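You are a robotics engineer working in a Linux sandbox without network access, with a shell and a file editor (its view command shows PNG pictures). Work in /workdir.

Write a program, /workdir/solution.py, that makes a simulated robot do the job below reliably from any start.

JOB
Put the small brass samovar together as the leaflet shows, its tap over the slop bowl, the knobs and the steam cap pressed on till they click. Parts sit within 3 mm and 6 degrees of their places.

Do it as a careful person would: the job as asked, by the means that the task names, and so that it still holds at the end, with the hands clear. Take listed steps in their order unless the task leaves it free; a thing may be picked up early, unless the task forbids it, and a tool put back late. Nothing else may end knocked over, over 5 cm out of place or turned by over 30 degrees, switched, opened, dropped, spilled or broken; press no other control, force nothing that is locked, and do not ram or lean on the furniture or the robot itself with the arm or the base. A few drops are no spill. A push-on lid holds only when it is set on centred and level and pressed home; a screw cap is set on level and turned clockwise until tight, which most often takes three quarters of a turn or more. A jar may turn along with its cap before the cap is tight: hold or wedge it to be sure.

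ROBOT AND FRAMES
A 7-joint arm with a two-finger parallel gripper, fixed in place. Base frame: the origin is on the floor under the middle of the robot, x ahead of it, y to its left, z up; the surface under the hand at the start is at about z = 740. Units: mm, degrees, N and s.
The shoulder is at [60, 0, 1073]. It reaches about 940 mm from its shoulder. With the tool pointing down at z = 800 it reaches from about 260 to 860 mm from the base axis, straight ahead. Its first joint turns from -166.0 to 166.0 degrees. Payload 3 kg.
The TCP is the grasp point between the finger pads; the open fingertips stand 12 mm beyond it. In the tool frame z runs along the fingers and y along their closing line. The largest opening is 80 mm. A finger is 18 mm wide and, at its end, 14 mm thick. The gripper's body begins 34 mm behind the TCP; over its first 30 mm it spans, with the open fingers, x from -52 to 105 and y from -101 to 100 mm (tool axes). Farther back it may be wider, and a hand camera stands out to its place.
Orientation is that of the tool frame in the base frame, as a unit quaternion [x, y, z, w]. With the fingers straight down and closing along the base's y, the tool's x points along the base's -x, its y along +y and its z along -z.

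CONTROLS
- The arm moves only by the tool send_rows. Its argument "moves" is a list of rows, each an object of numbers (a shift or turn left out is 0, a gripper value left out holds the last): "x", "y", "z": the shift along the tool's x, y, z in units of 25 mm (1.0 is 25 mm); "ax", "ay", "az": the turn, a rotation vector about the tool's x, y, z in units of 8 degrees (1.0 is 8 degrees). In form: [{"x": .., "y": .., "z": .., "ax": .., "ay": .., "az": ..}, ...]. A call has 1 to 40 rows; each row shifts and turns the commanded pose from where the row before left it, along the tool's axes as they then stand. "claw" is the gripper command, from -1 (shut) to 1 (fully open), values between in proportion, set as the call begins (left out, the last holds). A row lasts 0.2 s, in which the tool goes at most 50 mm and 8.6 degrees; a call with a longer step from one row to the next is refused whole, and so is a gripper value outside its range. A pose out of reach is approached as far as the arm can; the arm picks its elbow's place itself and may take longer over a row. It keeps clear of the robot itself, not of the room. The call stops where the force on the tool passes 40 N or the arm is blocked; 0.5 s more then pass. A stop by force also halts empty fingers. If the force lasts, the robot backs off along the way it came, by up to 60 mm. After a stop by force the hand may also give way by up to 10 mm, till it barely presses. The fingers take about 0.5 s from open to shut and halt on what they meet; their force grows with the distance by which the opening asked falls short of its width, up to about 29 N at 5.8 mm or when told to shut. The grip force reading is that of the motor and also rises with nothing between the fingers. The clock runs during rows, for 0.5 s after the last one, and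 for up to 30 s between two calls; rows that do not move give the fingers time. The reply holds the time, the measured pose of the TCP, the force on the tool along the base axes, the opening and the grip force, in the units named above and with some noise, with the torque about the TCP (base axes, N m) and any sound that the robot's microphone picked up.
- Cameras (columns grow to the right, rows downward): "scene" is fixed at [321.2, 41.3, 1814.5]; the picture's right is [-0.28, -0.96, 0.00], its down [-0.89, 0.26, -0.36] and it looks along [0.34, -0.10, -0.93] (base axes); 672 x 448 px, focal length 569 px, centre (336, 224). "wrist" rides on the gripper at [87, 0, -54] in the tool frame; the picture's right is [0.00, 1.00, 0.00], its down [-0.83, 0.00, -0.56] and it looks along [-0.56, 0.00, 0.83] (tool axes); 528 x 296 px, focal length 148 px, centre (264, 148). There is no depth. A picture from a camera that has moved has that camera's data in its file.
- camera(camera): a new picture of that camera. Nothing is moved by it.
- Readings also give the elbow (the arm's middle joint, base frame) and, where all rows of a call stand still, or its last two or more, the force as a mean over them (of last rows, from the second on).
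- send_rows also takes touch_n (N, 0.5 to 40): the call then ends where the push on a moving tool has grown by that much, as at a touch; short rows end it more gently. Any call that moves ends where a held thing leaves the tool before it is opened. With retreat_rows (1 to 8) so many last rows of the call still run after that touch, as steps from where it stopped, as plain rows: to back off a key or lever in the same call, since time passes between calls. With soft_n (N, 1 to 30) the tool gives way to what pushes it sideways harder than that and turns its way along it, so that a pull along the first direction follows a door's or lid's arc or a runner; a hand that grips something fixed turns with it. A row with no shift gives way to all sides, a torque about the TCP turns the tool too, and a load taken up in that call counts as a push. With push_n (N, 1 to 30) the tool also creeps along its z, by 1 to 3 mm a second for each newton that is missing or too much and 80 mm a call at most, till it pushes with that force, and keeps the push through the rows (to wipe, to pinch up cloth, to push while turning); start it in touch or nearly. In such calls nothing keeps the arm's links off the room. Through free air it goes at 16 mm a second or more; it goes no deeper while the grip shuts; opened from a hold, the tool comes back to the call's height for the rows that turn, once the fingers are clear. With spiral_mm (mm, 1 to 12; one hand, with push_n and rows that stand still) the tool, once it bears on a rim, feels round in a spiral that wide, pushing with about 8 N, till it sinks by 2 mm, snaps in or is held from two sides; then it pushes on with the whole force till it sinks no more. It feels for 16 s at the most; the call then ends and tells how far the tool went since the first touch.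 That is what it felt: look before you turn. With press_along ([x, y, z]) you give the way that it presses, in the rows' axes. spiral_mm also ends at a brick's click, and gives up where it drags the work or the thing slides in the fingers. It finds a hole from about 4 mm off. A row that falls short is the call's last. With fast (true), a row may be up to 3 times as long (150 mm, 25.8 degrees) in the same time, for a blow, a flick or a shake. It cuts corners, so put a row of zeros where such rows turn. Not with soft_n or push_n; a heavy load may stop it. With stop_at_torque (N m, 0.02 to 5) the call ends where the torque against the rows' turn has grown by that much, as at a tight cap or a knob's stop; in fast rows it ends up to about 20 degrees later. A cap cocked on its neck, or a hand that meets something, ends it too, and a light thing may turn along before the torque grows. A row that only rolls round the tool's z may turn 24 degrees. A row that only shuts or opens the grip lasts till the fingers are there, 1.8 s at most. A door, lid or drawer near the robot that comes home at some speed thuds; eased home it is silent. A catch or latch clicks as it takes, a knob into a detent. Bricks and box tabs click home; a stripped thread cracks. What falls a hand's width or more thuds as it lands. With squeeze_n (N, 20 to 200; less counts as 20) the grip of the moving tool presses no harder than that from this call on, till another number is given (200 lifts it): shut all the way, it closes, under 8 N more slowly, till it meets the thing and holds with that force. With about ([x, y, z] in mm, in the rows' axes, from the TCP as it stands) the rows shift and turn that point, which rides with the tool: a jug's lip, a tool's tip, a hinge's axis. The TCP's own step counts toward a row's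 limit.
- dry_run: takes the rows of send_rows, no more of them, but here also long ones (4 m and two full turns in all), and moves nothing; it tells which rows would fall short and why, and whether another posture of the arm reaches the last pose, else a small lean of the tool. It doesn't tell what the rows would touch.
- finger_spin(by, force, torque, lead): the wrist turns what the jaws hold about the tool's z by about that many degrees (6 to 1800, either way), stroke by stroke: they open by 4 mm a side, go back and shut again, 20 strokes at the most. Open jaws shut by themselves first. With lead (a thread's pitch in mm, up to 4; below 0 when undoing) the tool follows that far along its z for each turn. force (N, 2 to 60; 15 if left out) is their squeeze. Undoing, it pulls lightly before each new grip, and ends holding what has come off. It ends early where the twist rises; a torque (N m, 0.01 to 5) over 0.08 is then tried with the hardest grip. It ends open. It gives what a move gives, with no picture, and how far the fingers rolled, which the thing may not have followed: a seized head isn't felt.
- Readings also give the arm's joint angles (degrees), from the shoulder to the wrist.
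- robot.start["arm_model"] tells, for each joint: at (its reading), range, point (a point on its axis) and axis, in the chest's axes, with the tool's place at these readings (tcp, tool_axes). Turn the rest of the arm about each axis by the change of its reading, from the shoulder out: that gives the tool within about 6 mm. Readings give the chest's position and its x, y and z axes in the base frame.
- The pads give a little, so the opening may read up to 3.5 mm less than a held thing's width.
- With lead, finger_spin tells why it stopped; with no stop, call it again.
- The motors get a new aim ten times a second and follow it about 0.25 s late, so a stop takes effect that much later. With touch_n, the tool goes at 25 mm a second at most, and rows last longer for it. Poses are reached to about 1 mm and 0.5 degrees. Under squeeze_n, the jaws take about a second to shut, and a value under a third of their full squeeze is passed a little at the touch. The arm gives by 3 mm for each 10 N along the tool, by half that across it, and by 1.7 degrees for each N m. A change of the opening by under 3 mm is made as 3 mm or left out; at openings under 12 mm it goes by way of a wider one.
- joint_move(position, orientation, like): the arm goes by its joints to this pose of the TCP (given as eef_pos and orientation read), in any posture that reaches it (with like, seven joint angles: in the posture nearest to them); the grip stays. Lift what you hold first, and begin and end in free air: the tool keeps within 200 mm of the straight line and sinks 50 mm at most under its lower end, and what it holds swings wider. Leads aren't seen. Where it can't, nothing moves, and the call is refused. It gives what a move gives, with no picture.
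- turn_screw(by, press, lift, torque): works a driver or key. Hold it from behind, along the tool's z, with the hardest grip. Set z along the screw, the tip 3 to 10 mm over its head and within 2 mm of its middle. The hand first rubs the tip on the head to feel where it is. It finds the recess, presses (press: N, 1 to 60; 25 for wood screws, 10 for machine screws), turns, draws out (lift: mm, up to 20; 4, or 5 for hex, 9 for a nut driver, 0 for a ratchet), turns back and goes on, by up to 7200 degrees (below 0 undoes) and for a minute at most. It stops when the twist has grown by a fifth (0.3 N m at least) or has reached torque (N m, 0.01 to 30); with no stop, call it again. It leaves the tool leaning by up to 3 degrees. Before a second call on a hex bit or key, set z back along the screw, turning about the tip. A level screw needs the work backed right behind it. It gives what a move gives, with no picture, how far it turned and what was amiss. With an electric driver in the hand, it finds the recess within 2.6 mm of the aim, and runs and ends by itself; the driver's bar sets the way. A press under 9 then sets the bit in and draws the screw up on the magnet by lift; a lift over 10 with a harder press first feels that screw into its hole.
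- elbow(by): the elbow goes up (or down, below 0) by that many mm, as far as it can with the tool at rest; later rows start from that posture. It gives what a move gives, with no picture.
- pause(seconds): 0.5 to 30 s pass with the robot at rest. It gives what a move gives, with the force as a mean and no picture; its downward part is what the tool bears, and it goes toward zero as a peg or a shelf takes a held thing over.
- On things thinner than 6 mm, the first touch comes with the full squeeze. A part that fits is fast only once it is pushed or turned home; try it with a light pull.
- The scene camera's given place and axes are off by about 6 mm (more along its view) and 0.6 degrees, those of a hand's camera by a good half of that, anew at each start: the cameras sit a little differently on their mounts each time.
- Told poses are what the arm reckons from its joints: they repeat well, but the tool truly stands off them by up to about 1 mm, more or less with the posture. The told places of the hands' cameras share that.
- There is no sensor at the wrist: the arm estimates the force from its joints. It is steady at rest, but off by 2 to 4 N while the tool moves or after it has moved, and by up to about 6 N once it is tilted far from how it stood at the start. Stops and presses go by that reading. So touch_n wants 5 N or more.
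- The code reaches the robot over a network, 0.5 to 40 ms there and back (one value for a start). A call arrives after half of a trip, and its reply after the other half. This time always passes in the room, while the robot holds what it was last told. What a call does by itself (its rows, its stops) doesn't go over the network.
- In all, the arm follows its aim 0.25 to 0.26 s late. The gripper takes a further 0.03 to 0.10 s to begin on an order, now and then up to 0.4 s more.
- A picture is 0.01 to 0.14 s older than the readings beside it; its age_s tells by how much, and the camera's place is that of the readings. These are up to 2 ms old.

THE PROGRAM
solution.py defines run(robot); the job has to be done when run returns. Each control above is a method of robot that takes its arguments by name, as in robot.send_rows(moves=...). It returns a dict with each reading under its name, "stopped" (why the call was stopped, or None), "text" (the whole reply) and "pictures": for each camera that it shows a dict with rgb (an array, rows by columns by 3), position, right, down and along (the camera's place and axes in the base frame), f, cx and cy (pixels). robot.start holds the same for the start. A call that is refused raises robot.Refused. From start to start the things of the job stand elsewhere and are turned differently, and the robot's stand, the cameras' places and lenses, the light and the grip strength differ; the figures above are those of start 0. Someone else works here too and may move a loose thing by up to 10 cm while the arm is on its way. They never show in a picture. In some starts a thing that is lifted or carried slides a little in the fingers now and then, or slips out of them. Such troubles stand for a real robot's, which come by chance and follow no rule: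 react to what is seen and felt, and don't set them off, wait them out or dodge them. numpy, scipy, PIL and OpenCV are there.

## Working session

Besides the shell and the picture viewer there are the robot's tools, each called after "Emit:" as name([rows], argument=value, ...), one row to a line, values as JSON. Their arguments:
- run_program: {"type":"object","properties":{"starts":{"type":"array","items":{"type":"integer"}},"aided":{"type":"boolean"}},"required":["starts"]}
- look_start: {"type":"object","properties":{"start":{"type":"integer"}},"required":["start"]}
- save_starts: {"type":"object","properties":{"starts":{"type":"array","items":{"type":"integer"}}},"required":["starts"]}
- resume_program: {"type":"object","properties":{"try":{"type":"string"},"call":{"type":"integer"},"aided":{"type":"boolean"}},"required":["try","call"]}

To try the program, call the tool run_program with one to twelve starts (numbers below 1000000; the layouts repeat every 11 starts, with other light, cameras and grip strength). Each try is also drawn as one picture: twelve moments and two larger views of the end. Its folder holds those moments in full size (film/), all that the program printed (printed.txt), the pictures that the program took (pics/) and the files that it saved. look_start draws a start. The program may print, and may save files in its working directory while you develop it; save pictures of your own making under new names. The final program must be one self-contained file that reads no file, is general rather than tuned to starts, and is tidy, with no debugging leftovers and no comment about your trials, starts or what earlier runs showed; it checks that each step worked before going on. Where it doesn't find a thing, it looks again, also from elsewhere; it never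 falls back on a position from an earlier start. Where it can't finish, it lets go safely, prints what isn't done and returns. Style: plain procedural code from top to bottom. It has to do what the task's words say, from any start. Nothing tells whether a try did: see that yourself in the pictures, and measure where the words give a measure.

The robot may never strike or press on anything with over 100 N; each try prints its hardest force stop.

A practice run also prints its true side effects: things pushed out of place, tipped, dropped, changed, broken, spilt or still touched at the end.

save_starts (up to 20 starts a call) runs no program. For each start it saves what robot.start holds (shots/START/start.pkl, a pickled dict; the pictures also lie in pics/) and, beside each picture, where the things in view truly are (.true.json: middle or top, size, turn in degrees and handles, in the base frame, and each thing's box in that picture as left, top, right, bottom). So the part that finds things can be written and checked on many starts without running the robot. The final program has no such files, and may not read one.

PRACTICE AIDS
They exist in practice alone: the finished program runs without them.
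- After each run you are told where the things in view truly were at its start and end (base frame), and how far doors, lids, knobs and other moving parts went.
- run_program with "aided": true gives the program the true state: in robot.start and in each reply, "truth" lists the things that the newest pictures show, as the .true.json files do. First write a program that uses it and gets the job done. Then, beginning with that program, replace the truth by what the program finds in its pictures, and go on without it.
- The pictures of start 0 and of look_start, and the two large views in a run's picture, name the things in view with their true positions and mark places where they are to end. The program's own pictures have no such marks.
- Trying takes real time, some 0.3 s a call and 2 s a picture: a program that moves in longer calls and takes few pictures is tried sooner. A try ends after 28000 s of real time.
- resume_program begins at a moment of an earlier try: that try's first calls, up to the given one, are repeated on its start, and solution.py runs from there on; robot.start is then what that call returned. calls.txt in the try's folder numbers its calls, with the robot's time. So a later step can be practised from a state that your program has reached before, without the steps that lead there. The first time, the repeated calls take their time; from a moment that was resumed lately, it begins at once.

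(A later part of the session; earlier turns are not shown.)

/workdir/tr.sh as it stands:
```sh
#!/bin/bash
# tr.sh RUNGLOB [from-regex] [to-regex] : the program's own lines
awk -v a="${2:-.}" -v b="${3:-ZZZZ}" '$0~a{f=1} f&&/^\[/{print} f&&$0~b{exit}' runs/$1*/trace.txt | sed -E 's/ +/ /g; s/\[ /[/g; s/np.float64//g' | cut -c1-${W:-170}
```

```bash
cd /workdir && cat src/h_job.py
```

```text
# ---------------------------------------------------------------- the job

# How a part is held: the height of the grasp over its foot, the opening before, in and after the hold, and the
# turns of the hand against the part that its shape allows. Body and ring are held from inside.
Grip = namedtuple("Grip", "height before width after turns")
ANY = range(0, 360, 15)
GRIPS = {
    "ash cup": Grip(23, 56, 34.8, 48, ANY), "slop bowl": Grip(22, 78, 57, 70, ANY), "collar": Grip(38, 79, 58.5, 72, ANY),
    "grate": Grip(20, 32, 11.3, 18, ANY), "body": Grip(91, 56, 73.8, 60, ANY), "key": Grip(43, 46, 26.7, 38, (0, 180)),
    "tube": Grip(128, 60, 37.8, 50, ANY), "ring": Grip(23, 56, 72.6, 60, ANY),
    "lid": Grip(27, 62, 48, 58, [turn for turn in range(0, 360, 5) if 25 <= turn % 90 <= 65]),
    "steam cap": Grip(15, 36, 14.7, 24, ANY), "knob": Grip(19, 38, 17.3, 27, ANY), "second knob": Grip(19, 38, 17.3, 27, ANY),
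    "crown": Grip(36, 79, 58, 72, ANY), "teapot": Grip(60, 66, 47, 62, (60, 75, 90, 105, 120, 240, 255, 270, 285, 300)),
    "sieve": Grip(43, 66, 44, 60, ANY), "china lid": Grip(28, 36, 13.6, 30, ANY)}

# Where a part goes, in the leaflet's order: the part that centres it, its place in that part's frame,
# the height of its foot over the table, and how deep it goes in.
Seat = namedtuple("Seat", "guide offset height depth")
SEATS = {
    "ash cup": Seat("stand", (0, 0), 16, 10), "slop bowl": Seat("stand", BOWL_RING, 4, 4),
    "collar": Seat("stand", (0, 0), 16, 22), "grate": Seat("collar", (0, 0), 45, 15), "body": Seat("collar", (0, 0), 50, 18),
    "key": Seat("body", TAP, 76, 21), "tube": Seat("body", (0, 0), 53, 20), "ring": Seat("body", (0, 0), 139, 7),
    "lid": Seat("tube", (0, 0), 150, 40), "steam cap": Seat("lid", VENT, 161.5, 9), "knob": Seat("lid", PINS[0], 161.5, 10),
    "second knob": Seat("lid", PINS[1], 161.5, 10), "crown": Seat("tube", (0, 0), 176, 14),
    "teapot": Seat("crown", (0, 0), 206, 10), "sieve": Seat("teapot", (0, 0), 232, 30), "china lid": Seat("sieve", (0, 0), 265, 7)}
PRESSED = ("steam cap", "knob", "second knob")
LOOKOUTS = [(560, -280), (560, 0), (560, 280), (770, 280), (780, 0), (770, -280)]


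def top_of(name, where):
    return carry(where, SURFACES[name])[:, 2].max()


def level(where, height=None):
    return pose((*where[:2, 3], where[2, 3] if height is None else height), yaw_of(where))


def seat_of(name):
    seat = SEATS[name]
    yaw = yaw_of(world["body" if name == "key" else "stand"])
    return pose((*carry(world[seat.guide], (*seat.offset, 0))[:2], TABLE + seat.height), yaw)


def survey(robot):
    """Look over the table, find how the camera sits on the hand, and find every part."""
    views = []
    for x, y in LOOKOUTS:
        move(robot, pose((x, y, TABLE + 230)), claw=1.0)
        views.append(look(robot))
    arm["mount"] = fit_mount(views, rough_mount(views[:3]))
    room["tint"] = table_tint(views[1])
    for view in views:
        add_colours(view, room["tint"])
    for least in (0.65, 0.55, 0.45):
        wanted = [name for name in MODELS if name not in world and name != "key"]
        world.update(find_upright(views, wanted, everything_but(), least))
        if least == 0.65 or len(wanted) > 5:
            arm["mount"] = fit_mount(views, arm["mount"], everything_but("key block"))
    if "key block" in world:
        world["key"] = raised(world["key block"], 6)
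    room["backdrop"] = find_backdrop(views)



def look_from(robot, x, y):
    """A picture from well above a spot on the table."""
    spot = pose((x, y, TABLE + 190), bearing_of((x, y)) / 2)
    while stretch(spot) > 690:
        spot[:2, 3] *= 0.98
    travel(robot, raised(spot, max(0, 25 - clearance(height_map(obstacles(), 12), spot, hand_points(80)))))
    return look(robot)


def search_for(robot, name):
    """Find a part that isn't where it was: look round its last place, then all over the table."""
    last = world.pop(name, None)
    spots = [] if last is None else [last[:2, 3] + offset for offset in ((10, 0), (-40, 90), (-40, -90))]
    views = []
    for x, y in spots + LOOKOUTS:
        views = views[-3:] + [look_from(robot, x, y)]
        if len(views) < 2:
            continue
        frees = [unexplained(view, everything_but()) for view in views]
        found = candidates(views, frees, name, upright_stances(name), everything_but())
        say('search', name, [(round(s, 2), P(w)) for s, w in found[:3]])
        if found and found[0][0] > 0.6:
            world[name] = found[0][1]
            return True
    return False


def fit_standing(views, name, where, span):
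    """A part's pose and match, taking it to stand as it is thought to unless the pictures clearly say otherwise."""
    others, pivot = everything_but(name), pose(carry(where, SURFACES[name].mean(axis=0)))
    turning = 4 * (name not in ROUND or tilt_of(where) > 10)
    motion, match = locate(views, [(name, where)], (span, span, 0, 0, 0, turning), pivot, others)
    where = motion @ where
    loose, better = refine(views, name, where, (2, 2, 2, 4, 4, turning), others, motion @ pivot, reach=4)
    say('  fit', name, 'match %.2f' % match, 'loose %.2f' % better, vec(inverse(where) @ loose))
    if better > match + 0.06 and (abs(loose - where)[2, 3] > 2.5 or tilt_of(inverse(where) @ loose) > 3 + 60 / EXTENTS[name]):
        return loose, better
    return where, match


def sight(views, name):
    """Fit a loose part to close views. Tells whether it is there."""
    others, where = everything_but(name), world[name]
    if name not in ROUND and len(views) == 1 and tilt_of(where) < 10:
        where = locate(views, [(name, where)], (6, 6, 0, 0, 0, 0), level(where), others)[0] @ where
        where = best_turn(views, name, where, others, range(0, 180 if name == "key" else 360, 4))
    where, match = fit_standing(views, name, where, 6 if len(views) == 1 else 2)
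    shape = overlap(views[-1], views[-1]["clear"], name, where)[0]
    say('sight', name, P(where), 'match %.2f shape %.2f' % (match, shape), ERR(name, where))
    if match < 0.2 or shape < 0.4:
        return False
    world[name] = where
    return True


def plan(name):
    """The best hand pose for taking a part, and the turn about the vertical with which it is then set in its seat."""
    grip, where, seat = GRIPS[name], world[name], seat_of(name)
    maps = [height_map(everything_but(name), margin) for margin in (4, 14)]
    seat_maps = [height_map([thing for thing in everything_but(name, SEATS[name].guide)], margin) for margin in (2, 10)]
    taking, leaving = hand_points(grip.before), hand_points(grip.after)
    spins = ANY if name in ROUND else (0, 180) if name == "key" else (0,)
    best = (np.inf, None, None)
    for pitch in (0, 4, 8, 12, 16, 20, 24, 28, 32, 38, 44, 50, -8, -16, -24, -32, -40):
        if abs(pitch) / 6 > best[0]:
            continue
        height = grip.height - 12 + 12 * np.cos(np.radians(pitch)) + 9 * np.sin(np.radians(abs(pitch)))
        holds = {turn: pose((0, 0, height), turn, pitch) for turn in grip.turns}
        placing = {turn % 360: None for turn in np.add.outer(list(grip.turns), list(spins)).ravel()}
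        for turn in placing:
            placing[turn] = awkwardness(seat @ pose((0, 0, height + 2), turn, pitch), leaving, seat_maps, SEATS[name].depth + 45)
        for turn, hold in holds.items():
            spin = min(spins, key=lambda spin: placing[(turn + spin) % 360])
            cost = awkwardness(where @ hold, taking, maps, 70) + placing[(turn + spin) % 360]
            if cost < best[0]:
                best = (cost, hold, spin)
    say('plan', name, 'cost %.2f' % best[0], best[1] is not None and (P(where @ best[1]), best[2]))
    return best[1:]


def pick_up(robot, name):
    """Take a part. Gives the turn for setting it in its seat; whether it was taken shows in held."""
    grip = GRIPS[name]
    hold, spin = plan(name)
    if hold is None:
        return None
    over = top_of(name, world[name]) + 24 - (world[name] @ hold)[2, 3]
    travel(robot, raised(world[name] @ hold, over + 45), claw=claw(grip.before))
    raise_elbow(robot)
    far = look(robot)
    planned = world[name]
    if not sight([far], name):
        search_for(robot, name)
        return None
    if abs(wrapped(yaw_of(world[name]) - yaw_of(planned))) > 8:
        hold, spin = plan(name)
        if hold is None:
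            return None
        move(robot, raised(world[name] @ hold, over + 45))
    move(robot, raised(world[name] @ hold, over), step=15.0)
    planned = world[name]
    if not sight([far, look(robot)], name) or apart(planned, world[name]) > 3:
        return None
    goal = world[name] @ hold
    move(robot, raised(goal, over - 6), step=6.0)
    move(robot, goal, step=4.0, touch_n=9)
    if arm["hand"][2, 3] < goal[2, 3] + 3:
        if set_fingers(robot, 80 if grip.before < grip.width else 0) and abs(arm["opening"] - grip.width) < 3.5:
            where, match = refine([look(robot)], name, world[name], (1, 1, 0, 0, 0, name not in ROUND), everything_but(name))
            held.update(name=name, pose=inverse(arm["hand"]) @ where, width=arm["opening"])
            say('gripped', name, arm["opening"], 'match %.2f' % match, vec(held["pose"] @ hold), ERR(name, where))
            move(robot, raised(arm["aim"], 25 if name == "key" else 8), step=6.0)
            return spin
        set_fingers(robot, grip.before)
    move(robot, raised(arm["aim"], over), step=10.0)
    return None


def check_hold(view):
    """See how the held part lies in the fingers now. Tells whether it was seen there."""
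    name, hand = held["name"], level(arm["hand"])
    motion, match = locate([view], [(name, world[name])], (4, 0, 10, 0, 0, 0), hand, obstacles())
    tilting, better = locate([view], [(name, world[name])], (4, 0, 10, 0, 14, 0), hand, obstacles())
    ray = (hand - view["camera"])[:3, 3] / apart(hand, view["camera"])
    shift = motion[:3, 3]
    across = shift - ray * (shift @ ray)
    say('held', name, (inverse(hand) @ motion @ hand)[[0, 2], 3], 'across %.1f match %.2f' % (np.linalg.norm(across), match), vec(inverse(hand) @ tilting @ hand)[[0, 2, 4]], '%.2f' % better)
    if better > match + 0.06 and tilt_of(tilting) > 2.5:
        say('TILTED')
        motion, match = tilting, better
    elif np.linalg.norm(across) > 1.5:
        say('SLID')
        motion = pose(shift - 0.6 * ray * (shift[:2] @ ray[:2]) / (ray[:2] @ ray[:2]))
    else:
        motion = pose(0.5 * across + 0.2 * (shift - across))
    if match > 0.2:
        world[name] = motion @ world[name]
        held["pose"] = inverse(arm["hand"]) @ world[name]
    return match > 0.2


def check_samovar(view, guide):
    """See where the samovar stands now, and the part of it that guides the next. Tells whether they were seen."""
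    names = ["stand", "body"] if "body" in built else ["stand"]
    pivot = world["stand"]
    motion, match = locate([view], [(name, world[name]) for name in names], (4, 4, 0, 0, 0, 2.5), pivot, everything_but(*names))
    say('stack', vec(inverse(pivot) @ motion @ pivot)[[0, 1, 5]], 'match %.2f' % match)
    if match > 0.22 and (guide == "stand" or apart(motion @ pivot, pivot) > 2):
        for name in ("stand", *built):
            world[name] = motion @ world[name]
    if guide == "stand":
        return match > 0.25
    where = world[guide]
    motion, close = locate([view], [(guide, where)], (2, 2, 0, 0, 0, 2 * (guide not in ROUND)), level(where), everything_but(guide))
    say('guide', guide, vec(inverse(where) @ motion @ where)[[0, 1, 5]], 'match %.2f' % close, ERR(guide, motion @ where))
    in_sight, whole = (len(visible_edges(view, guide, where, others)[0]) for others in (everything_but(guide), ()))
    say('  in sight %.2f' % (in_sight / whole))
    if close > 0.2 and in_sight > 0.4 * whole:
        world[guide] = motion @ where
    return max(match, close) > 0.22


def find_samovar(robot):
    """Find the stand after it has been moved, and take the parts on it to have gone along."""
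    before = {name: world.pop(name) for name in built}
    last = world["stand"]
    found = search_for(robot, "stand")
    motion = world.setdefault("stand", last) @ inverse(last)
    world.update({name: motion @ where for name, where in before.items()})
    return found


def press(robot, goal):
    """Press straight down, a little harder each time, till the part clicks."""
    for _ in range(14):
        if arm["clicked"] or arm["push"] > 30 or arm["hand"][2, 3] < goal[2, 3] - 3:
            break
        move(robot, raised(arm["aim"], -2), step=2.1)
    say('pressed', arm["clicked"], arm["push"], (arm["hand"] - goal)[:3, 3])
    move(robot, at_height(arm["aim"], arm["hand"][2, 3]), step=2.5)


def lower(robot, name, entry):
    """Lower the held part into its seat at the entry pose, easing it towards the stand's axis once it is in."""
    depth, goal = SEATS[name].depth, entry @ inverse(held["pose"])
    move(robot, raised(goal, depth + 7), raised(goal, depth + 2), step=4.0)
    if name in PRESSED:
        move(robot, raised(goal, 3), step=2.0, touch_n=8)
        if held and (arm["clicked"] or arm["hand"][2, 3] < goal[2, 3] + depth - 3):
            press(robot, goal)
            return True
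        return False
    off_axis = (world["stand"] - entry)[:2, 3] * (SEATS[name].offset == (0, 0) and depth > 8)
    centred = pose((*off_axis * min(1, 0.9 / max(np.linalg.norm(off_axis), 0.1)), -0.5)) @ goal
    move(robot, raised(goal, max(depth - 5, 0)), centred, step=2.5, touch_n=8)
    return arm["hand"][2, 3] < goal[2, 3] + 2.5


def sits_well(name, where):
    off = inverse(seat_of(name)) @ where
    return np.hypot(*off[:2, 3]) < 3 and abs(off[2, 3]) < 2.8 and tilt_of(off) < 5


def set_in(robot, name, spin):
    """Carry the held part to its seat and set it in, a little to each side if it lands on the rim."""
    seat = SEATS[name]
    for dx, dy in ((0, 0), (0, 0), (1.3, 0), (-1.3, 0), (0, 1.3), (0, -1.3), (1.6, 1.6), (-1.6, 1.6), (-1.6, -1.6), (1.6, -1.6)):
        hover = raised(seat_of(name) @ pose(yaw=spin) @ inverse(held["pose"]), seat.depth + 14)
        if np.linalg.norm((hover - arm["hand"])[:2, 3]) > 12:
            move(robot, *route(hover), step=20.0, halts=False)
            raise_elbow(robot)
        else:
            move(robot, at_height(arm["aim"], hover[2, 3]), hover, step=6.0)
        if not held:
            return False
        view = look(robot)
        if apart(arm["hand"], hover) > 6 or not check_hold(view):
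            continue
        if not check_samovar(view, seat.guide):
            find_samovar(robot)
        elif lower(robot, name, pose((dx, dy, 0)) @ seat_of(name) @ pose(yaw=spin)):
            say('lowered', (dx, dy), vec(inverse(seat_of(name)) @ world[name])[:3], arm["push"])
            if not held or name in PRESSED or not check_hold(look(robot)) or sits_well(name, world[name]):
                return True
        else:
            say('SHORT', (dx, dy), vec(inverse(seat_of(name)) @ world[name])[:3], arm["push"])
        if not held:
            return False
    return False


def let_go(robot, name, opening):
    held.clear()
    set_fingers(robot, opening)
    move(robot, at_height(arm["aim"], max(top_of(name, world[name]) + 22, arm["hand"][2, 3] + 10)), step=6.0)


def put_in_place(robot, name, spin):
    """Set the held part in its seat, let go and look at it. Tells whether it sits there as it should."""
    arm["clicked"] = False
    if not set_in(robot, name, spin):
        say('DROPPED' if not held else 'WOULD NOT GO IN', name, P(world[name]))
        held.clear()
        set_fingers(robot, 80)
        search_for(robot, name)
        return False
    let_go(robot, name, GRIPS[name].after)
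    where = level(world[name], seat_of(name)[2, 3])
    if name in PRESSED and not arm["clicked"]:
        set_fingers(robot, 0)
        on_top = pose((*where[:2, 3], top_of(name, where) + 12), yaw_of(arm["hand"]))
        move(robot, raised(on_top, 8), step=4.0)
        move(robot, on_top, step=2.0, touch_n=8)
        press(robot, on_top)
    move(robot, at_height(arm["aim"], top_of(name, where) + 45), step=12.0, claw=claw(50 if name in PRESSED else 80))
    world[name], match = fit_standing([look(robot)], name, where, 2)
    say('placed', name, vec(inverse(seat_of(name)) @ world[name])[:3], 'match %.2f' % match, ERR(name, world[name]))
    return arm["clicked"] if name in PRESSED else match > 0.18 and sits_well(name, world[name])


def run(robot):
    arm["mount"] = np.eye(4)
    note(robot.start)
    arm["aim"] = arm["hand"]
    survey(robot)
    say('survey', vec(arm["mount"]), [name for name in MODELS if name not in world])
    for name in SEATS:
        for attempt in range(4):
            if name not in world and not search_for(robot, name):
                break
            spin = pick_up(robot, name)
            if held and put_in_place(robot, name, spin):
                built.append(name)
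                break
        if name not in built:
            print("Not done:", ", ".join(part for part in SEATS if part not in built))
            break
    travel(robot, pose((450, 0, TABLE + 330)), claw=1.0)
```

```bash
cd /workdir && cat src/a_head.py src/f_motion.py src/g_plan.py devtail.py; ls runs | tail -8; ls runs/022_start0*
```

```text
"""Assemble the small brass samovar in the order of its leaflet.

Every part is modelled as a few solids of revolution. The models are fitted to the edges in the
pictures: to find a part, to see how it lies in the fingers, and to check that it sits in its place.
Poses are 4 x 4 matrices in the base frame; lengths are in mm, angles in degrees.
"""
from collections import namedtuple

import cv2
import numpy as np
from scipy.sparse import coo_matrix
from scipy.sparse.csgraph import dijkstra
from scipy.spatial.transform import Rotation

# ---------------------------------------------------------------- moving the hand
# The hand's frame is the tool's, turned so that z is up and the camera is behind when the fingers point down.

TOOL = np.diag([-1.0, 1.0, -1.0, 1.0])
SHOULDER = np.array([60.0, 0.0, 1073.0])

arm = {}      # the latest readings, the commanded pose and the camera's mount
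room = {}     # the table's tint, and where the leaflet stands
world = {}    # the pose of every part that has been found
held = {}     # the part in the fingers, with its pose in the hand and the opening that holds it
built = []    # the parts that sit in their places


def bearing_of(position):
    return np.degrees(np.arctan2(position[1] - SHOULDER[1], position[0] - SHOULDER[0]))


def raised(matrix, height):
    return pose((0, 0, height)) @ matrix


def at_height(matrix, height):
    return raised(matrix, height - matrix[2, 3])


def note(reply):
    """Keep a reply's readings, and follow the held part, or mark that it is gone."""
    hand = np.eye(4)
    hand[:3, :3] = Rotation.from_quat(reply["orientation"]).as_matrix()
    hand[:3, 3] = reply["eef_pos"]
    sounds = " ".join(line for line in reply["text"].splitlines() if line.startswith("heard"))
    arm.update(hand=hand @ TOOL, opening=reply["grip_width"], push=reply["force"][2], joints=reply["joint angles"],
               clicked=arm.get("clicked", False) or "snap" in sounds or "click" in sounds)
    if held:
        world[held["name"]] = arm["hand"] @ held["pose"]
        if abs(arm["opening"] - held["width"]) > 4.5 or "left the tool" in reply["text"]:
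            held.clear()


def coordinates(hand):
    """A hand pose as position, lean (a rotation vector) and yaw, with the yaw counted the way the wrist turns."""
    axis = np.array([-hand[1, 2], hand[0, 2], 0.0])
    lean = Rotation.from_rotvec(axis * tilt_of(hand) / max(np.linalg.norm(axis), 1e-9), degrees=True)
    middle = bearing_of(hand[:3, 3]) + 45
    yaw = yaw_of(lean.inv().as_matrix() @ hand[:3, :3])
    return np.array([*hand[:3, 3], *lean.as_rotvec(degrees=True), middle + wrapped(yaw - middle)])


def placed_at(numbers):
    return twist(numbers[:6]) @ pose(yaw=numbers[6])


def between(first, last, step):
    """Hand poses on the straight way from one pose to another, at most step mm and 8 degrees apart."""
    start, change = coordinates(first), coordinates(last) - coordinates(first)
    count = int(max(np.linalg.norm(change[:3]) / step, (np.linalg.norm(change[3:6]) + abs(change[6])) / 8)) + 1
    return [placed_at(here) for here in np.linspace(start, start + change, count + 1)[1:]]


def rows_along(way):
    """The rows that take the commanded pose through a list of hand poses."""
    steps = [TOOL @ inverse(first) @ last @ TOOL for first, last in zip(way, way[1:])]
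    numbers = [[*step[:3, 3] / 25, *Rotation.from_matrix(step[:3, :3]).as_rotvec(degrees=True) / 8] for step in steps]
    return [dict(zip(("x", "y", "z", "ax", "ay", "az"), map(float, row))) for row in numbers]


def move(robot, *waypoints, step=40.0, halts=True, **options):
    """Go through the waypoints in straight lines. Tells whether the hand got to the last."""
    way, loaded = [arm["aim"]], bool(held)
    for waypoint in waypoints:
        way += between(way[-1], waypoint, step)
        if step > 10 and (halts or waypoint is waypoints[-1]):
            way += way[-1:] * 2
    for first in range(0, len(way) - 1, 40):
        part = way[first:first + 41]
        reply = robot.send_rows(moves=rows_along(part), **options)
        note(reply)
        arm["aim"] = part[-1].copy()
        if "on the row's line" in reply["text"]:
            arm["aim"] = min((hand for a, b in zip(part, part[1:]) for hand in between(a, b, 0.2)),
                             key=lambda hand: apart(hand, arm["hand"]))
        elif reply["stopped"] or "out of reach" in reply["text"]:
            arm["aim"] = arm["hand"]
        if reply["stopped"] or "out of reach" in reply["text"] or loaded != bool(held):
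            return False
    if step > 10:
        arm["aim"] = placed_at(0.7 * coordinates(arm["aim"]) + 0.3 * coordinates(arm["hand"]))
    return apart(arm["hand"], way[-1]) < 6


def claw(width):
    return float(np.clip(width / 40 - 1, -1, 1))


def set_fingers(robot, width):
    reply = robot.send_rows(moves=[{"x": 0.0}] * 3, claw=claw(width))
    note(reply)
    if reply["stopped"]:
        arm["aim"] = arm["hand"]
    return not reply["stopped"]


def raise_elbow(robot):
    """Bring the elbow back up if turning the wrist has swung it to one side."""
    if abs(arm["joints"][2]) > 15:
        try:
            note(robot.elbow(by=150))
        except robot.Refused:
            pass


def look(robot):
    view = prepare(robot.camera(camera="wrist")["pictures"]["wrist"], arm["mount"], arm["hand"], arm["opening"])
    if "tint" in room:
        add_colours(view, room["tint"])
    return view


# ---------------------------------------------------------------- keeping clear of things

MAP_CORNER, MAP_SHAPE, MAP_CELL = np.array([100.0, -800.0]), (550, 800), 2.0


def box(xs, ys, zs, spacing=5.0):
    """Points on the faces of a box."""
    axes = [np.linspace(*span, int((span[1] - span[0]) / spacing) + 2) for span in (xs, ys, zs)]
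    points = np.stack(np.meshgrid(*axes), axis=-1).reshape(-1, 3)
    return points[((points == points.min(axis=0)) | (points == points.max(axis=0))).any(axis=1)]


def disc(radius, height, spacing=7.0):
    points = np.mgrid[-radius:radius + 1:spacing, -radius:radius + 1:spacing, height:height + 1].reshape(3, -1).T
    return points[np.hypot(points[:, 0], points[:, 1]) <= radius]


FINGER = np.vstack([box((-9, 9), (0, 14.5), (-12, 5), 4), box((-9, 9), (2, 20), (5, 13), 4),
                    box((-9, 9), (2, 26.5), (13, 34))])
PALM = np.vstack([box((-16, 16), (-100, 100), (34, 38)), box((-32, 32), (-102, 102), (40, 100), 7),
                  box((32, 52), (-50, 50), (46, 100), 7), box((-105, -32), (-50, 50), (38, 80), 7),
                  disc(65, 100)])


def hand_points(opening):
    """Points on the gripper and on what it holds, in the hand's frame."""
    finger = FINGER + (0, opening / 2, 0)
    load = [carry(held["pose"], SURFACES[held["name"]][::5])] if held else []
    return np.vstack([finger, finger * (1, -1, 1), PALM, *load])


def everything_but(*names):
    return [(name, where) for name, where in world.items() if name not in names]


def obstacles():
    return everything_but(held.get("name"))


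def cells(points):
    return tuple(np.clip(np.round((points[:, :2] - MAP_CORNER) / MAP_CELL), 0, np.subtract(MAP_SHAPE, 1)).astype(int).T)


def find_backdrop(views):
    """The heights of a map that holds the leaflet alone, as a steep slope that rises from its foot."""
    ground = np.dstack([*(np.indices(MAP_SHAPE) * MAP_CELL + MAP_CORNER[:, None, None]), np.full(MAP_SHAPE, TABLE)])
    covered, seen = np.ones(MAP_SHAPE, bool), np.zeros(MAP_SHAPE, bool)
    for view in views:
        pixels = project(view, ground)
        shown = in_frame(view, pixels) & (sample(np.float32(unexplained(view, everything_but())), pixels) > 0.9)
        covered &= ~shown | (sample(np.float32(view["pale"]), pixels) > 0.5)
        seen |= shown
    large = cv2.morphologyEx(np.uint8(covered & seen & (ground[..., 0] > 800)), cv2.MORPH_OPEN, np.ones((5, 40)))
    behind = np.maximum.accumulate(large, axis=0).cumsum(axis=0) * MAP_CELL
    return np.float32(TABLE + np.where(behind > 0, np.minimum(15 + 3.5 * behind, 350), 0))


def height_map(things, margin):
    """How high things stand over each cell of the table, with each widened by a margin."""
    heights = room["backdrop"].copy()
    for name, where in things:
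        points = carry(where, SURFACES[name]).astype(np.float32)
        np.maximum.at(heights, cells(points), points[:, 2])
    return widened(heights, margin / MAP_CELL)


def clearance(heights, hand, points):
    """How far the hand could sink before one of the points, which ride with it, meets something."""
    placed = carry(hand, points)
    return (placed[:, 2] - heights[cells(placed)]).min()


def stretch(hand):
    """How far the wrist is from the shoulder with the hand at this pose."""
    flange = carry(hand, (0, 0, 210)) - SHOULDER
    along = flange @ hand[:3, 2]
    return np.hypot(np.sqrt(max(flange @ flange - along ** 2, 0)) - 88, along)


def reachable(hand):
    return 250 < stretch(hand) < 710 and abs(coordinates(hand)[6] - bearing_of(hand[:3, 3]) - 45) < 150


def awkwardness(hand, points, maps, lift):
    """The cost of working at a hand pose, coming from lift mm above it. Infinite where that can't be done."""
    if not (reachable(hand) and reachable(raised(hand, lift))):
        return np.inf
    placed = carry(hand, points)
    tight, wide = (heights[cells(placed)] for heights in maps)
    if (placed[:, 2] - tight).min() < 0.5:
        return np.inf
    crowding = ramp(-(placed[:, 2] - wide)[wide > TABLE].min(initial=8), -8, 4)
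    turn = wrapped(yaw_of(hand) - bearing_of(hand[:3, 3])) / 90
    return 2.5 * crowding + 0.6 * turn ** 2 + tilt_of(hand) / 12 + 1.5 * ramp(stretch(hand), 694, 710)


def swept_levels(offsets, heights, cell):
    """How high the TCP must be over each cell for points that ride with it to clear, however the hand is turned."""
    radii = np.hypot(offsets[:, 0], offsets[:, 1])
    return np.max([widened(heights, (inner + 8) / cell + 0.5) - offsets[radii >= inner, 2].min()
                   for inner in np.arange(0, radii.max(), 8)], axis=0)


def cheapest_way(costs, levels, first, last):
    """The cells along the cheapest way over a grid, where a step costs by its cell, its length and its climb."""
    numbers = np.arange(costs.size).reshape(costs.shape)
    sources, targets, weights = [], [], []
    for step in ((0, 1), (1, 0), (1, 1), (1, -1), (1, 2), (2, 1), (1, -2), (2, -1)):
        here, there = numbers[2:-2, 2:-2].ravel(), np.roll(numbers, np.negative(step), (0, 1))[2:-2, 2:-2].ravel()
        length = np.hypot(np.hypot(*step), levels.flat[here] - levels.flat[there])
        sources, targets = sources + [here], targets + [there]
        weights.append(length * (costs.flat[here] + costs.flat[there]))
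    graph = coo_matrix((np.concatenate(weights), (np.concatenate(sources), np.concatenate(targets))), (costs.size,) * 2)
    previous = dijkstra(graph, directed=False, indices=numbers[last], return_predecessors=True)[1]
    way = [numbers[first]]
    while previous[way[-1]] >= 0:
        way.append(previous[way[-1]])
    return np.column_stack(np.unravel_index(way, costs.shape))


def route(goal):
    """Hand poses on a way to the goal that keeps a held part low, and over bare table as far as can be."""
    start, end, cell = coordinates(arm["hand"]), coordinates(goal), 3 * MAP_CELL
    heights = height_map(obstacles(), 10)[::3, ::3]
    levels = swept_levels(carry(arm["hand"], hand_points(arm["opening"])) - start[:3], heights, cell) + 10
    ground = np.dstack(np.indices(heights.shape)) * cell + MAP_CORNER
    out = np.linalg.norm(ground - SHOULDER[:2], axis=2)
    farthest = max(np.linalg.norm(np.array([start, end])[:, :2] - SHOULDER[:2], axis=1).max(), 680)
    crowded = cv2.GaussianBlur(np.float32(widened(heights, 2) > TABLE), (0, 0), 3)
    costs = 25 + levels - levels.min() + 80 * crowded + 10 * np.maximum(0, np.maximum(out - farthest, 380 - out))
    first, last = (tuple(np.round((numbers[:2] - MAP_CORNER) / cell).astype(int)) for numbers in (start, end))
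    way = cheapest_way(costs, levels / cell, first, last)
    places = np.vstack([start[:2], ground[tuple(way[1:-1].T)], end[:2]])
    needed = levels[tuple(np.vstack([first, way[1:-1], last]).T)]
    along = np.concatenate([[0], np.linalg.norm(np.diff(places, axis=0), axis=1).cumsum()])
    needed[-1] = max(needed[-1], end[2])
    needed = np.max(needed - 2.5 * abs(along - along[:, None]), axis=1)
    ease = np.cumsum((farthest + 20 - np.linalg.norm(places - SHOULDER[:2], axis=1)).clip(10, 200) ** 2)
    turns = start[3:] + np.outer((ease - ease[0]) / (ease[-1] - ease[0]), end[3:] - start[3:])
    return [placed_at(numbers) for numbers in np.column_stack([places, needed, turns])] + [goal]


def travel(robot, goal, **options):
    """Take the hand to a pose, over everything that is in the way."""
    points, heights = hand_points(80), height_map(obstacles(), 12)
    top = max(hand[2, 3] - clearance(heights, hand, points) + 20 for hand in between(arm["hand"], goal, 14.0))
    top = max(top, arm["hand"][2, 3], goal[2, 3])
    return move(robot, at_height(arm["aim"], top), at_height(goal, top), goal, **options)



# ---------------------------------------------------------------- development logging
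import pickle, time, sys, traceback
np.set_printoptions(precision=1, suppress=True, linewidth=170)
LOG = []; TRUTH = {}; CALLS = [0]; LAST = ['']
NAMES={'stand':'samovar stand','slop bowl':'slop bowl','ash cup':'ash cup','collar':'draught collar','grate':'fire grate','body':'samovar body','tube':'fire tube','key':'tap key','ring':'rim ring','lid':'brass lid','crown':'samovar crown','teapot':'flowered teapot','sieve':'leaf sieve','china lid':'china lid','knob':'lid knob','second knob':'lid knob','steam cap':'steam cap'}
OUT = open('trace.txt', 'w')
def say(*a): print(f'[{CALLS[0]}]', *a, file=OUT, flush=True)
def P(T): return f'{T[:3,3]} yaw {yaw_of(T):.0f} tilt {tilt_of(T):.0f}'
def vec(M): return np.array([*M[:3,3],*Rotation.from_matrix(M[:3,:3]).as_rotvec(degrees=True)])
def ERR(n, T):
    ts = TRUTH.get(NAMES.get(n), [])
    if not ts: return ''
    U = min((pose((*t['centre'][:2],t['foot_top_z'][0]),t['yaw']+90)@pose(({'stand':36.3,'body':26}.get(n,0),0,0)) for t in ts), key=lambda U: apart(U, T))
    return f"err {(T-U)[:3,3]}" + ('' if n in ROUND else f' {wrapped(yaw_of(T)-yaw_of(U)):.1f}')
class Logged:
    def __init__(s, robot): s.r = robot; s.Refused = robot.Refused; s.start = robot.start; s.keep(robot.start)
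    def keep(s, r):
        t = r.get('truth')
        if t:
            t = t['things'] if isinstance(t, dict) else t
            for n in {x['name'] for x in t}: TRUTH[n] = [x for x in t if x['name'] == n]
    def __getattr__(s, name):
        f = getattr(s.r, name)
        def call(**kw):
            r = f(**kw); CALLS[0] += 1; s.keep(r)
            who = '/'.join(fr.name for fr in traceback.extract_stack()[:-1] if fr.name not in ('run', '<module>', 'move', 'look') and fr.filename == call.__code__.co_filename)
            if name == 'camera':
                p = dict(r['pictures'][kw['camera']]); p['rgb'] = cv2.imencode('.png', np.asarray(p['rgb'], np.uint8))[1]
                p.update(cam=kw['camera'], hand=arm['hand'], opening=arm['opening'], tag=who, call=CALLS[0], truth=r.get('truth'), mount=arm.get('mount'), world=dict(world), built=list(built), tint=room.get('tint'))
                LOG.append(p); print(f'   [{CALLS[0]}] picture {len(LOG)-1} {who}', file=OUT)
            elif name != 'dry_run':
                extra = [l for l in r['text'].split('\n') if not l.startswith(('time', 'eef_pos', 'orientation', 'force', 'wrist_torque', 'grip_width', 'finger_force', 'joint angles', 'elbow', 'chest', 'joints allow', 'stops so far', 'stopped in', 'mean force')) and l.strip()]
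                print(f"   [{CALLS[0]}] {who} {name[:5]}", {k: round(v, 2) for k, v in kw.items() if k not in ('moves', 'position', 'orientation', 'like')} or '', 't', r['time'], r['eef_pos'], 'F', r['force'], 'w', r['grip_width'], r['finger_force'], 'q', [round(x) for x in r['joint angles']], ('STOP ' + r['stopped'][:90]) if r['stopped'] else '', extra or '', file=OUT, flush=True)
            return r
        return call
_run = run
def run(robot):
    t = time.process_time()
    try: _run(Logged(robot))
    except Exception:
        say(traceback.format_exc()); raise
    finally:
        pickle.dump(LOG, open('log.pkl', 'wb')); pickle.dump(room, open('room.pkl', 'wb')); say('END built', len(built), 'pictures', len(LOG), 'cpu', round(time.process_time() - t))
018_start3
018_start4
018_start5
019_start4
020_start4
021_start4
022_start0
022_start4
calls.txt
film
film.png
log.pkl
pics
printed.txt
room.pkl
solution.py
trace.txt
```

```bash
cd /workdir && ./tr.sh 022_start0 | tail -30
```

```text
[116] SHORT (0, 1.3) [0.9 1.2 12.9] 1.8
[118] held grate [2. -1.2] across 0.0 match 0.31 [-0.1 -0.2 -7.9] 0.40
[118] TILTED
[118] stack [-0.5 -0.2 -0.3] match 0.46
[118] guide collar [-0.4 -0.6 -0. ] match 0.36 err [0.2 -0.1 0. ]
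[118] in sight 0.66
[120] lowered (0, -1.3) [0.4 -0.2 0.7] 2.9
[121] held grate [1.6 2.9] across 3.2 match 0.21 [0.5 7.8 14.1] 0.14
[121] SLID
[123] held grate [-1. -3.4] across 3.3 match 0.38 [-1.3 -3.1 -2.3] 0.37
[123] SLID
[123] stack [-0.5 -0.2 0.4] match 0.44
[123] guide collar [-0.1 0. 0. ] match 0.35 err [0.2 -0.1 0. ]
[123] in sight 0.64
[125] SHORT (1.6, 1.6) [2.3 2. 13.7] 0.4
[127] held grate [-0.1 -0.2] across 0.2 match 0.36 [-1. 0.8 -2.7] 0.38
[127] stack [-0.5 -0.1 0.3] match 0.41
[127] guide collar [-0. 0.2 -0. ] match 0.34 err [0.3 0. 0. ]
[127] in sight 0.64
[129] lowered (-1.6, 1.6) [-0.4 0.8 0.4] 4.0
[130] held grate [2. 7.4] across 7.0 match 0.17 [3.2 6.1 3.6] 0.17
[130] SLID
[134] fit grate match 0.35 loose 0.41 [-0.5 -0.2 0.8 -0.1 -1.2 0. ]
[134] placed grate [-0.6 0.9 0. ] match 0.35 err [0.9 0. 0. ]
[138] search body [(0.0, '[845. 215.8 740. ] yaw -60 tilt 0'), (0.0, '[846.8 216.9 740. ] yaw -0 tilt 0')]
[140] search body [((0.34), '[798.1 225.5 740. ] yaw -113 tilt 0'), ((0.33), '[813.7 230.1 740. ] yaw 178 tilt 0'), ((0.27), '[850.4 217.7 740. ] yaw -58 tilt 0')]
[142] search body [((0.39), '[852.7 229.7 740. ] yaw -12 tilt 0'), ((0.35), '[857.3 230.6 740. ] yaw -118 tilt 0'), ((0.21), '[810.2 226.3 740. ] yaw -180 tilt 0')]
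[144] search body [((0.39), '[853.3 229. 740. ] yaw -12 tilt 0'), ((0.34), '[858.2 227.3 740. ] yaw 2 tilt 0'), ((0.33), '[855.5 230.5 740. ] yaw -120 tilt 0')]
[146] search body [((0.39), '[853.3 229. 740. ] yaw -12 tilt 0'), ((0.34), '[858.2 227.3 740. ] yaw 2 tilt 0'), ((0.33), '[855.5 230.5 740. ] yaw -120 tilt 0')]
[147] END built 4 pictures 52 cpu 60
```

```bash
cd /workdir && ./tr.sh 022_start0 | head -3; ./tr.sh 022_start0 'plan grate' | head -42; cat src/e_find.py; grep -n "body" runs/022_start0/printed.txt | head
```

```text
[12] survey [1.3 0.5 2.9 0.3 0.1 -0.4] ['body']
[12] plan ash cup cost 0.00 ('[546.5 226.4 763. ] yaw 30 tilt 0', 345)
[15] fit ash cup match 0.47 loose 0.51 [0.2 -0.2 -0.4 -0.9 -0.1 0. ]
[68] plan grate cost 0.01 ('[576.5 392.4 760. ] yaw 30 tilt 0', 345)
[70] fit grate match 0.40 loose 0.42 [-0.3 -0.2 0.5 -0.9 0.9 0. ]
[70] sight grate [574.9 393.8 740. ] yaw -0 tilt 0 match 0.40 shape 0.94 err [-0.1 0.8 0. ]
[72] fit grate match 0.35 loose 0.36 [-0.2 -0.2 0.3 0.3 0.5 0. ]
[72] sight grate [574.9 393.6 740. ] yaw -0 tilt 0 match 0.35 shape 0.95 err [-0.1 0.6 0. ]
[76] gripped grate 11.1 match 0.32 [-0.2 0.2 -0.9 -0.1 -0.2 -0.1] err [-0.1 0.8 0. ]
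[78] DROPPED grate [575.2 394.5 822.4] yaw 0 tilt 0
[83] search grate [((0.84), '[574.4 394.3 740. ] yaw -0 tilt 0')]
[83] plan grate cost 0.01 ('[574.4 394.3 760. ] yaw 30 tilt 0', 345)
[85] fit grate match 0.31 loose 0.35 [0.1 -0.1 -0.1 -2. -0.6 0. ]
[85] sight grate [574.6 394.5 740. ] yaw -0 tilt 0 match 0.31 shape 0.94 err [-0.4 0.5 0. ]
[87] fit grate match 0.31 loose 0.32 [-0.3 -0.1 0.1 1. -0.2 0. ]
[87] sight grate [574.8 394.4 740. ] yaw -0 tilt 0 match 0.31 shape 0.94 err [-0.2 0.4 0. ]
[91] gripped grate 11.5 match 0.34 [-0. 0.1 0.6 -0. -0.1 -0. ] err [-0.5 0.4 0. ]
[95] held grate [0.6 -0.6] across 0.2 match 0.28 [0.2 -0.3 -2.3] 0.31
[95] stack [-0.4 -0.3 -0. ] match 0.42
[95] guide collar [0.2 -0.3 -0. ] match 0.33 err [0.4 -0.3 0. ]
[95] in sight 0.66
[97] lowered (0, 0) [0.3 0.6 0.2] 1.6
[98] held grate [-2.2 9.7] across 7.1 match 0.28 [-1.2 7.6 12.8] 0.25
[98] SLID
[100] held grate [0.6 -8.9] across 7.2 match 0.31 [0.7 -8.7 -2.2] 0.31
[100] SLID
[100] stack [-0.5 -0.1 0.3] match 0.48
[100] guide collar [-0.2 0.3 -0. ] match 0.42 err [-0.4 0.1 0. ]
[100] in sight 0.64
[102] lowered (0, 0) [0.8 0.3 0.1] 2.4
[103] held grate [-2.2 10. ] across 7.3 match 0.26 [-1.1 7.7 12.7] 0.27
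[103] SLID
[105] held grate [1.4 -9.5] across 7.4 match 0.35 [1.4 -9.5 -0.4] 0.36
[105] SLID
[105] stack [-0.4 -0.1 0.3] match 0.49
[105] guide collar [0.4 0.3 -0. ] match 0.43 err [0. -0.1 0. ]
[105] in sight 0.64
[107] SHORT (1.3, 0) [2.1 0.9 13.7] 0.8
[109] held grate [1.9 -1.2] across 0.0 match 0.28 [1.5 -0.9 -3.1] 0.31
[109] stack [-0.5 -0. 0.5] match 0.45
[109] guide collar [0.1 0.1 -0. ] match 0.40 err [0.1 -0.1 0. ]
[109] in sight 0.66
[111] lowered (-1.3, 0) [-0.4 -0.4 1.2] 4.3
[112] held grate [-1. 9.2] across 7.3 match 0.36 [-1. 9.2 -0. ] 0.36
[112] SLID
# ---------------------------------------------------------------- finding parts on the table

WORK_AREA = np.array([(300, -600), (945, 600)])


def ramp(values, low, high):
    return np.clip((values - low) / (high - low), 0, 1)


def tints(rgb):
    """Each pixel's redness, blueness and brightness, on scales on which a shadow changes the last alone."""
    logs = np.log(cv2.GaussianBlur(rgb, (0, 0), 0.7) + 0.02)
    return np.dstack([logs[..., 0] - logs[..., 1], logs[..., 2] - logs[..., 1], logs[..., 1]])


def table_tint(view):
    pixels = tints(view["rgb"]).reshape(-1, 3)
    greenest = np.median(pixels[pixels[:, 0] < np.percentile(pixels[:, 0], 40)], axis=0)
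    return np.median(pixels[(abs(pixels - greenest)[:, :2] < 0.08).all(axis=1)], axis=0)


def add_colours(view, table):
    """Add to a view how much each pixel looks like any thing and like each material, and which pixels count."""
    red, blue, light = (tints(view["rgb"]) - table).transpose(2, 0, 1)
    thing = np.maximum(ramp(np.hypot(red, 0.7 * blue), 0.08, 0.18), ramp(-light, 0.9, 1.3))
    view.update(thing=thing, brass=thing * ramp(-blue - 0.35 * red, 0.0, 0.12), copper=ramp(red + 0.4 * blue, 0.25, 0.4),
                dark=thing * ramp(-light, 0.3, 0.6) * ramp(blue, -0.3, -0.15),
                white=thing * ramp(blue, -0.05, 0.03) * ramp(light, -0.8, -0.1))
    view["wood"] = view["copper"]
    ground = onto_plane(view, np.dstack(np.indices(thing.shape)[::-1]), TABLE)
    gripper = hidden(view, ground.reshape(-1, 3), []).reshape(thing.shape)
    view["clear"] = ~grown(gripper, 2)
    view["work"] = ((ground[..., :2] > WORK_AREA[0]) & (ground[..., :2] < WORK_AREA[1])).all(axis=2)
    view["pale"] = thing * ramp(light, -0.6, -0.2)
    view["thing"] = np.where(view["work"], thing, np.maximum(view["brass"], view["copper"]))


def widened(image, radius):
    return cv2.dilate(image, cv2.getStructuringElement(cv2.MORPH_ELLIPSE, (2 * int(radius) + 1,) * 2))


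def grown(mask, radius):
    return widened(mask.astype(np.uint8), radius) > 0


def silhouette(view, name, where):
    """The pixels that a part covers, and the share of the part that is inside the picture."""
    pixel = np.linalg.norm(view["camera"][:3, 3] - where[:3, 3]) / view["f"]
    pixels = project(view, carry(where, SURFACES[name][::int(np.clip(pixel ** 2 / 1.5, 1, 3))]))
    inside = in_frame(view, pixels, 0)
    mask = np.zeros(view["rgb"].shape[:2], np.uint8)
    columns, rows = np.round(pixels[inside]).astype(int).T
    mask[rows, columns] = 1
    return cv2.morphologyEx(mask, cv2.MORPH_CLOSE, np.ones((3 if pixel > 0.9 else 5,) * 2)) > 0, inside.mean()


def unexplained(view, things):
    """The pixels that neither the gripper nor any of the known things accounts for."""
    free = view["clear"].copy()
    for name, where in things:
        covered = grown(silhouette(view, name, where)[0], 2)
        if name == "stand":
            covered &= ~grown(cv2.blur(view["dark"] + view["white"] * (view["brass"] < 0.1), (3, 3)) > 0.7, 2)
        free &= ~covered
    return free


def overlap(view, free, name, where):
    """How well a part's silhouette matches the picture in shape and colour, and how much of it could be judged."""
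    mask, inside = silhouette(view, name, where)
    seen = mask & free
    if seen.sum() < 12:
        return 0.0, 0.0
    around = grown(mask, int(np.clip(np.sqrt(mask.sum()) / 4, 2, 8))) & ~mask & free
    shape = view["thing"][seen].sum() / (seen.sum() + view["thing"][around].sum())
    colour = min(1.0, view[MODELS[name][0]["colour"]][seen].mean() / 0.4)
    return shape * colour, inside * seen.sum() / mask.sum()


def resting(name, tilt, turn=0.0):
    """The pose of a part that lies on the table at the origin, tilted so far from upright."""
    tilted = pose(yaw=turn, pitch=tilt)
    points = carry(tilted, SURFACES[name])
    return pose((0, 0, TABLE - points[:, 2].min())) @ tilted


def slide_onto(view, free, name, where, pixel):
    """Shift a part over the table to where its silhouette best covers the patch round a pixel."""
    middle = carry(where, SURFACES[name].mean(axis=0))
    where = pose(onto_plane(view, pixel, middle[2]) - middle) @ where
    evidence = ((view["thing"] - 0.5) * free).astype(np.float32)
    for _ in range(2):
        mask = silhouette(view, name, where)[0]
        if not mask.any():
            break
        x, y, width, height = cv2.boundingRect(mask.astype(np.uint8))
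        span = int(max(width, height) / 3) + 2
        window = np.pad(evidence, span)[y:y + height + 2 * span, x:x + width + 2 * span]
        fit = cv2.matchTemplate(window, mask[y:y + height, x:x + width].astype(np.float32), cv2.TM_CCORR)
        middle = carry(where, SURFACES[name].mean(axis=0))
        target = project(view, middle) + cv2.minMaxLoc(cv2.GaussianBlur(fit, (3, 3), 0))[3] - span
        where = pose(onto_plane(view, target, middle[2]) - middle) @ where
    return where


def patches(view, free):
    """The middle and the pixels of each unexplained patch in a view."""
    marked = (view["thing"] > 0.5) & free & view["work"]
    count, labels, sizes, middles = cv2.connectedComponentsWithStats(marked.astype(np.uint8))
    return [(middles[k], labels == k) for k in range(1, count) if sizes[k, cv2.CC_STAT_AREA] >= 16]


def best_turn(views, name, where, others=(), turns=range(0, 360, 6)):
    """Turn a part about its axis to where the edges of its tap, spout, pins or bow match the pictures best."""
    scores = []
    for turn in turns:
        turned, score = where @ pose(yaw=turn), 0.0
        for view in views:
            points, tangents, _ = visible_edges(view, name, turned, others, first=1)
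            if len(points):
                pixels, normals = pixels_and_normals(view, turned, points, tangents)
                shift, strength = nearest_edges(view, pixels, normals, 2.0)
                score += (np.sqrt(np.minimum(strength, 0.25)) * np.exp(-(shift / 1.5) ** 2) - 0.12).sum()
        scores.append(score)
    return where @ pose(yaw=turns[int(np.argmax(scores))])


def best_views(views, frees, name, where):
    """The numbers of up to three views that show most of a part from nearest by."""
    distances = [np.linalg.norm(view["camera"][:3, 3] - where[:3, 3]) for view in views]
    shares = np.array([overlap(view, free, name, where)[1] for view, free in zip(views, frees)])
    return [k for k in np.argsort(-shares ** 2 / np.square(distances))[:3] if shares[k] > 0.4]


def rate(views, frees, name, where, others=()):
    """Fit a candidate to the views that show it best. Gives a score from 0 to 1 and the fitted pose."""
    best = best_views(views, frees, name, where)
    if not best:
        return 0.0, where
    edges = 0.45
    if name != "key block":
        turning = 6.0 * (name not in ROUND or 5 < tilt_of(where) < 175)
        where, edges = refine([views[k] for k in best], name, where, (4, 4, 0, 0, 0, turning), others,
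                              pose(carry(where, SURFACES[name].mean(axis=0))), reach=3.5)
    shapes, shares = np.array([overlap(views[k], frees[k], name, where) for k in best]).T
    return np.average(shapes, weights=shares + 1e-6) * np.sqrt(min(edges / 0.5, 1.2)), where


def candidates(views, frees, name, stances, others=(), tries=2):
    """Scored poses for a part: the best of its stances at each unexplained patch of its colour and size."""
    size = np.ptp(SURFACES[name], axis=0).max()
    spots = [(np.linalg.norm(onto_plane(view, middle, TABLE) - view["camera"][:3, 3]), k, middle, mask)
             for k, (view, free) in enumerate(zip(views, frees)) for middle, mask in patches(view, free)]
    found = []
    for distance, k, middle, mask in sorted(spots, key=lambda spot: spot[0]):
        view, free = views[k], frees[k]
        across = np.sqrt(mask.sum()) * distance / view["f"]
        if not 0.25 < across / size < 2.2 or view[MODELS[name][0]["colour"]][mask].mean() < 0.2:
            continue
        if any(score > 0.45 and mask[silhouette(view, name, where)[0]].sum() > 0.5 * mask.sum() for score, where in found):
            continue
        tried = [slide_onto(view, free, name, stance, middle) for stance in stances]
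        shapes = [np.prod(np.power(overlap(view, free, name, where), (1, 0.25))) for where in tried]
        found += [rate(views, frees, name, tried[j], others) for j in np.argsort(shapes)[::-1][:tries] if shapes[j] > 0.45]
    found.sort(key=lambda entry: -entry[0])
    if found and name in ("body", "teapot") and tilt_of(found[0][1]) < 5:
        near = [views[k] for k in best_views(views, frees, name, found[0][1])]
        found[0] = rate(views, frees, name, best_turn(near, name, found[0][1], others), others)
    return found


def upright_stances(name):
    turns = {"stand": range(0, 360, 15), "body": range(0, 360, 60), "teapot": range(0, 180, 45), "key block": range(0, 90, 10)}
    return [resting(name, 0, turn) for turn in turns.get(name, [0])]


def find_upright(views, wanted, things, least):
    """Look for the wanted parts, standing upright. Gives those that score enough as (name, pose) pairs."""
    wanted, found = list(wanted), []
    frees = [unexplained(view, things) for view in views]
    offers = [(score, name, where) for name in sorted(set(wanted))
              for score, where in candidates(views, frees, name, upright_stances(name), things)]
    for score, name, where in sorted(offers, key=lambda offer: -offer[0]):
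        if score > least and name in wanted and not any(clash((name, where), other) for other in things + found):
            wanted.remove(name)
            found.append((name, where))
    return found


def clash(first, second):
    """Whether two things would stand in the same place on the table."""
    radii = [MODELS[name][0]["section"][:, 0].max() for name, _ in (first, second)]
    return np.linalg.norm(first[1][:2, 3] - second[1][:2, 3]) < 0.7 * sum(radii)


1:Not done: body, key, tube, ring, lid, steam cap, knob, second knob, crown, teapot, sieve, china lid
```

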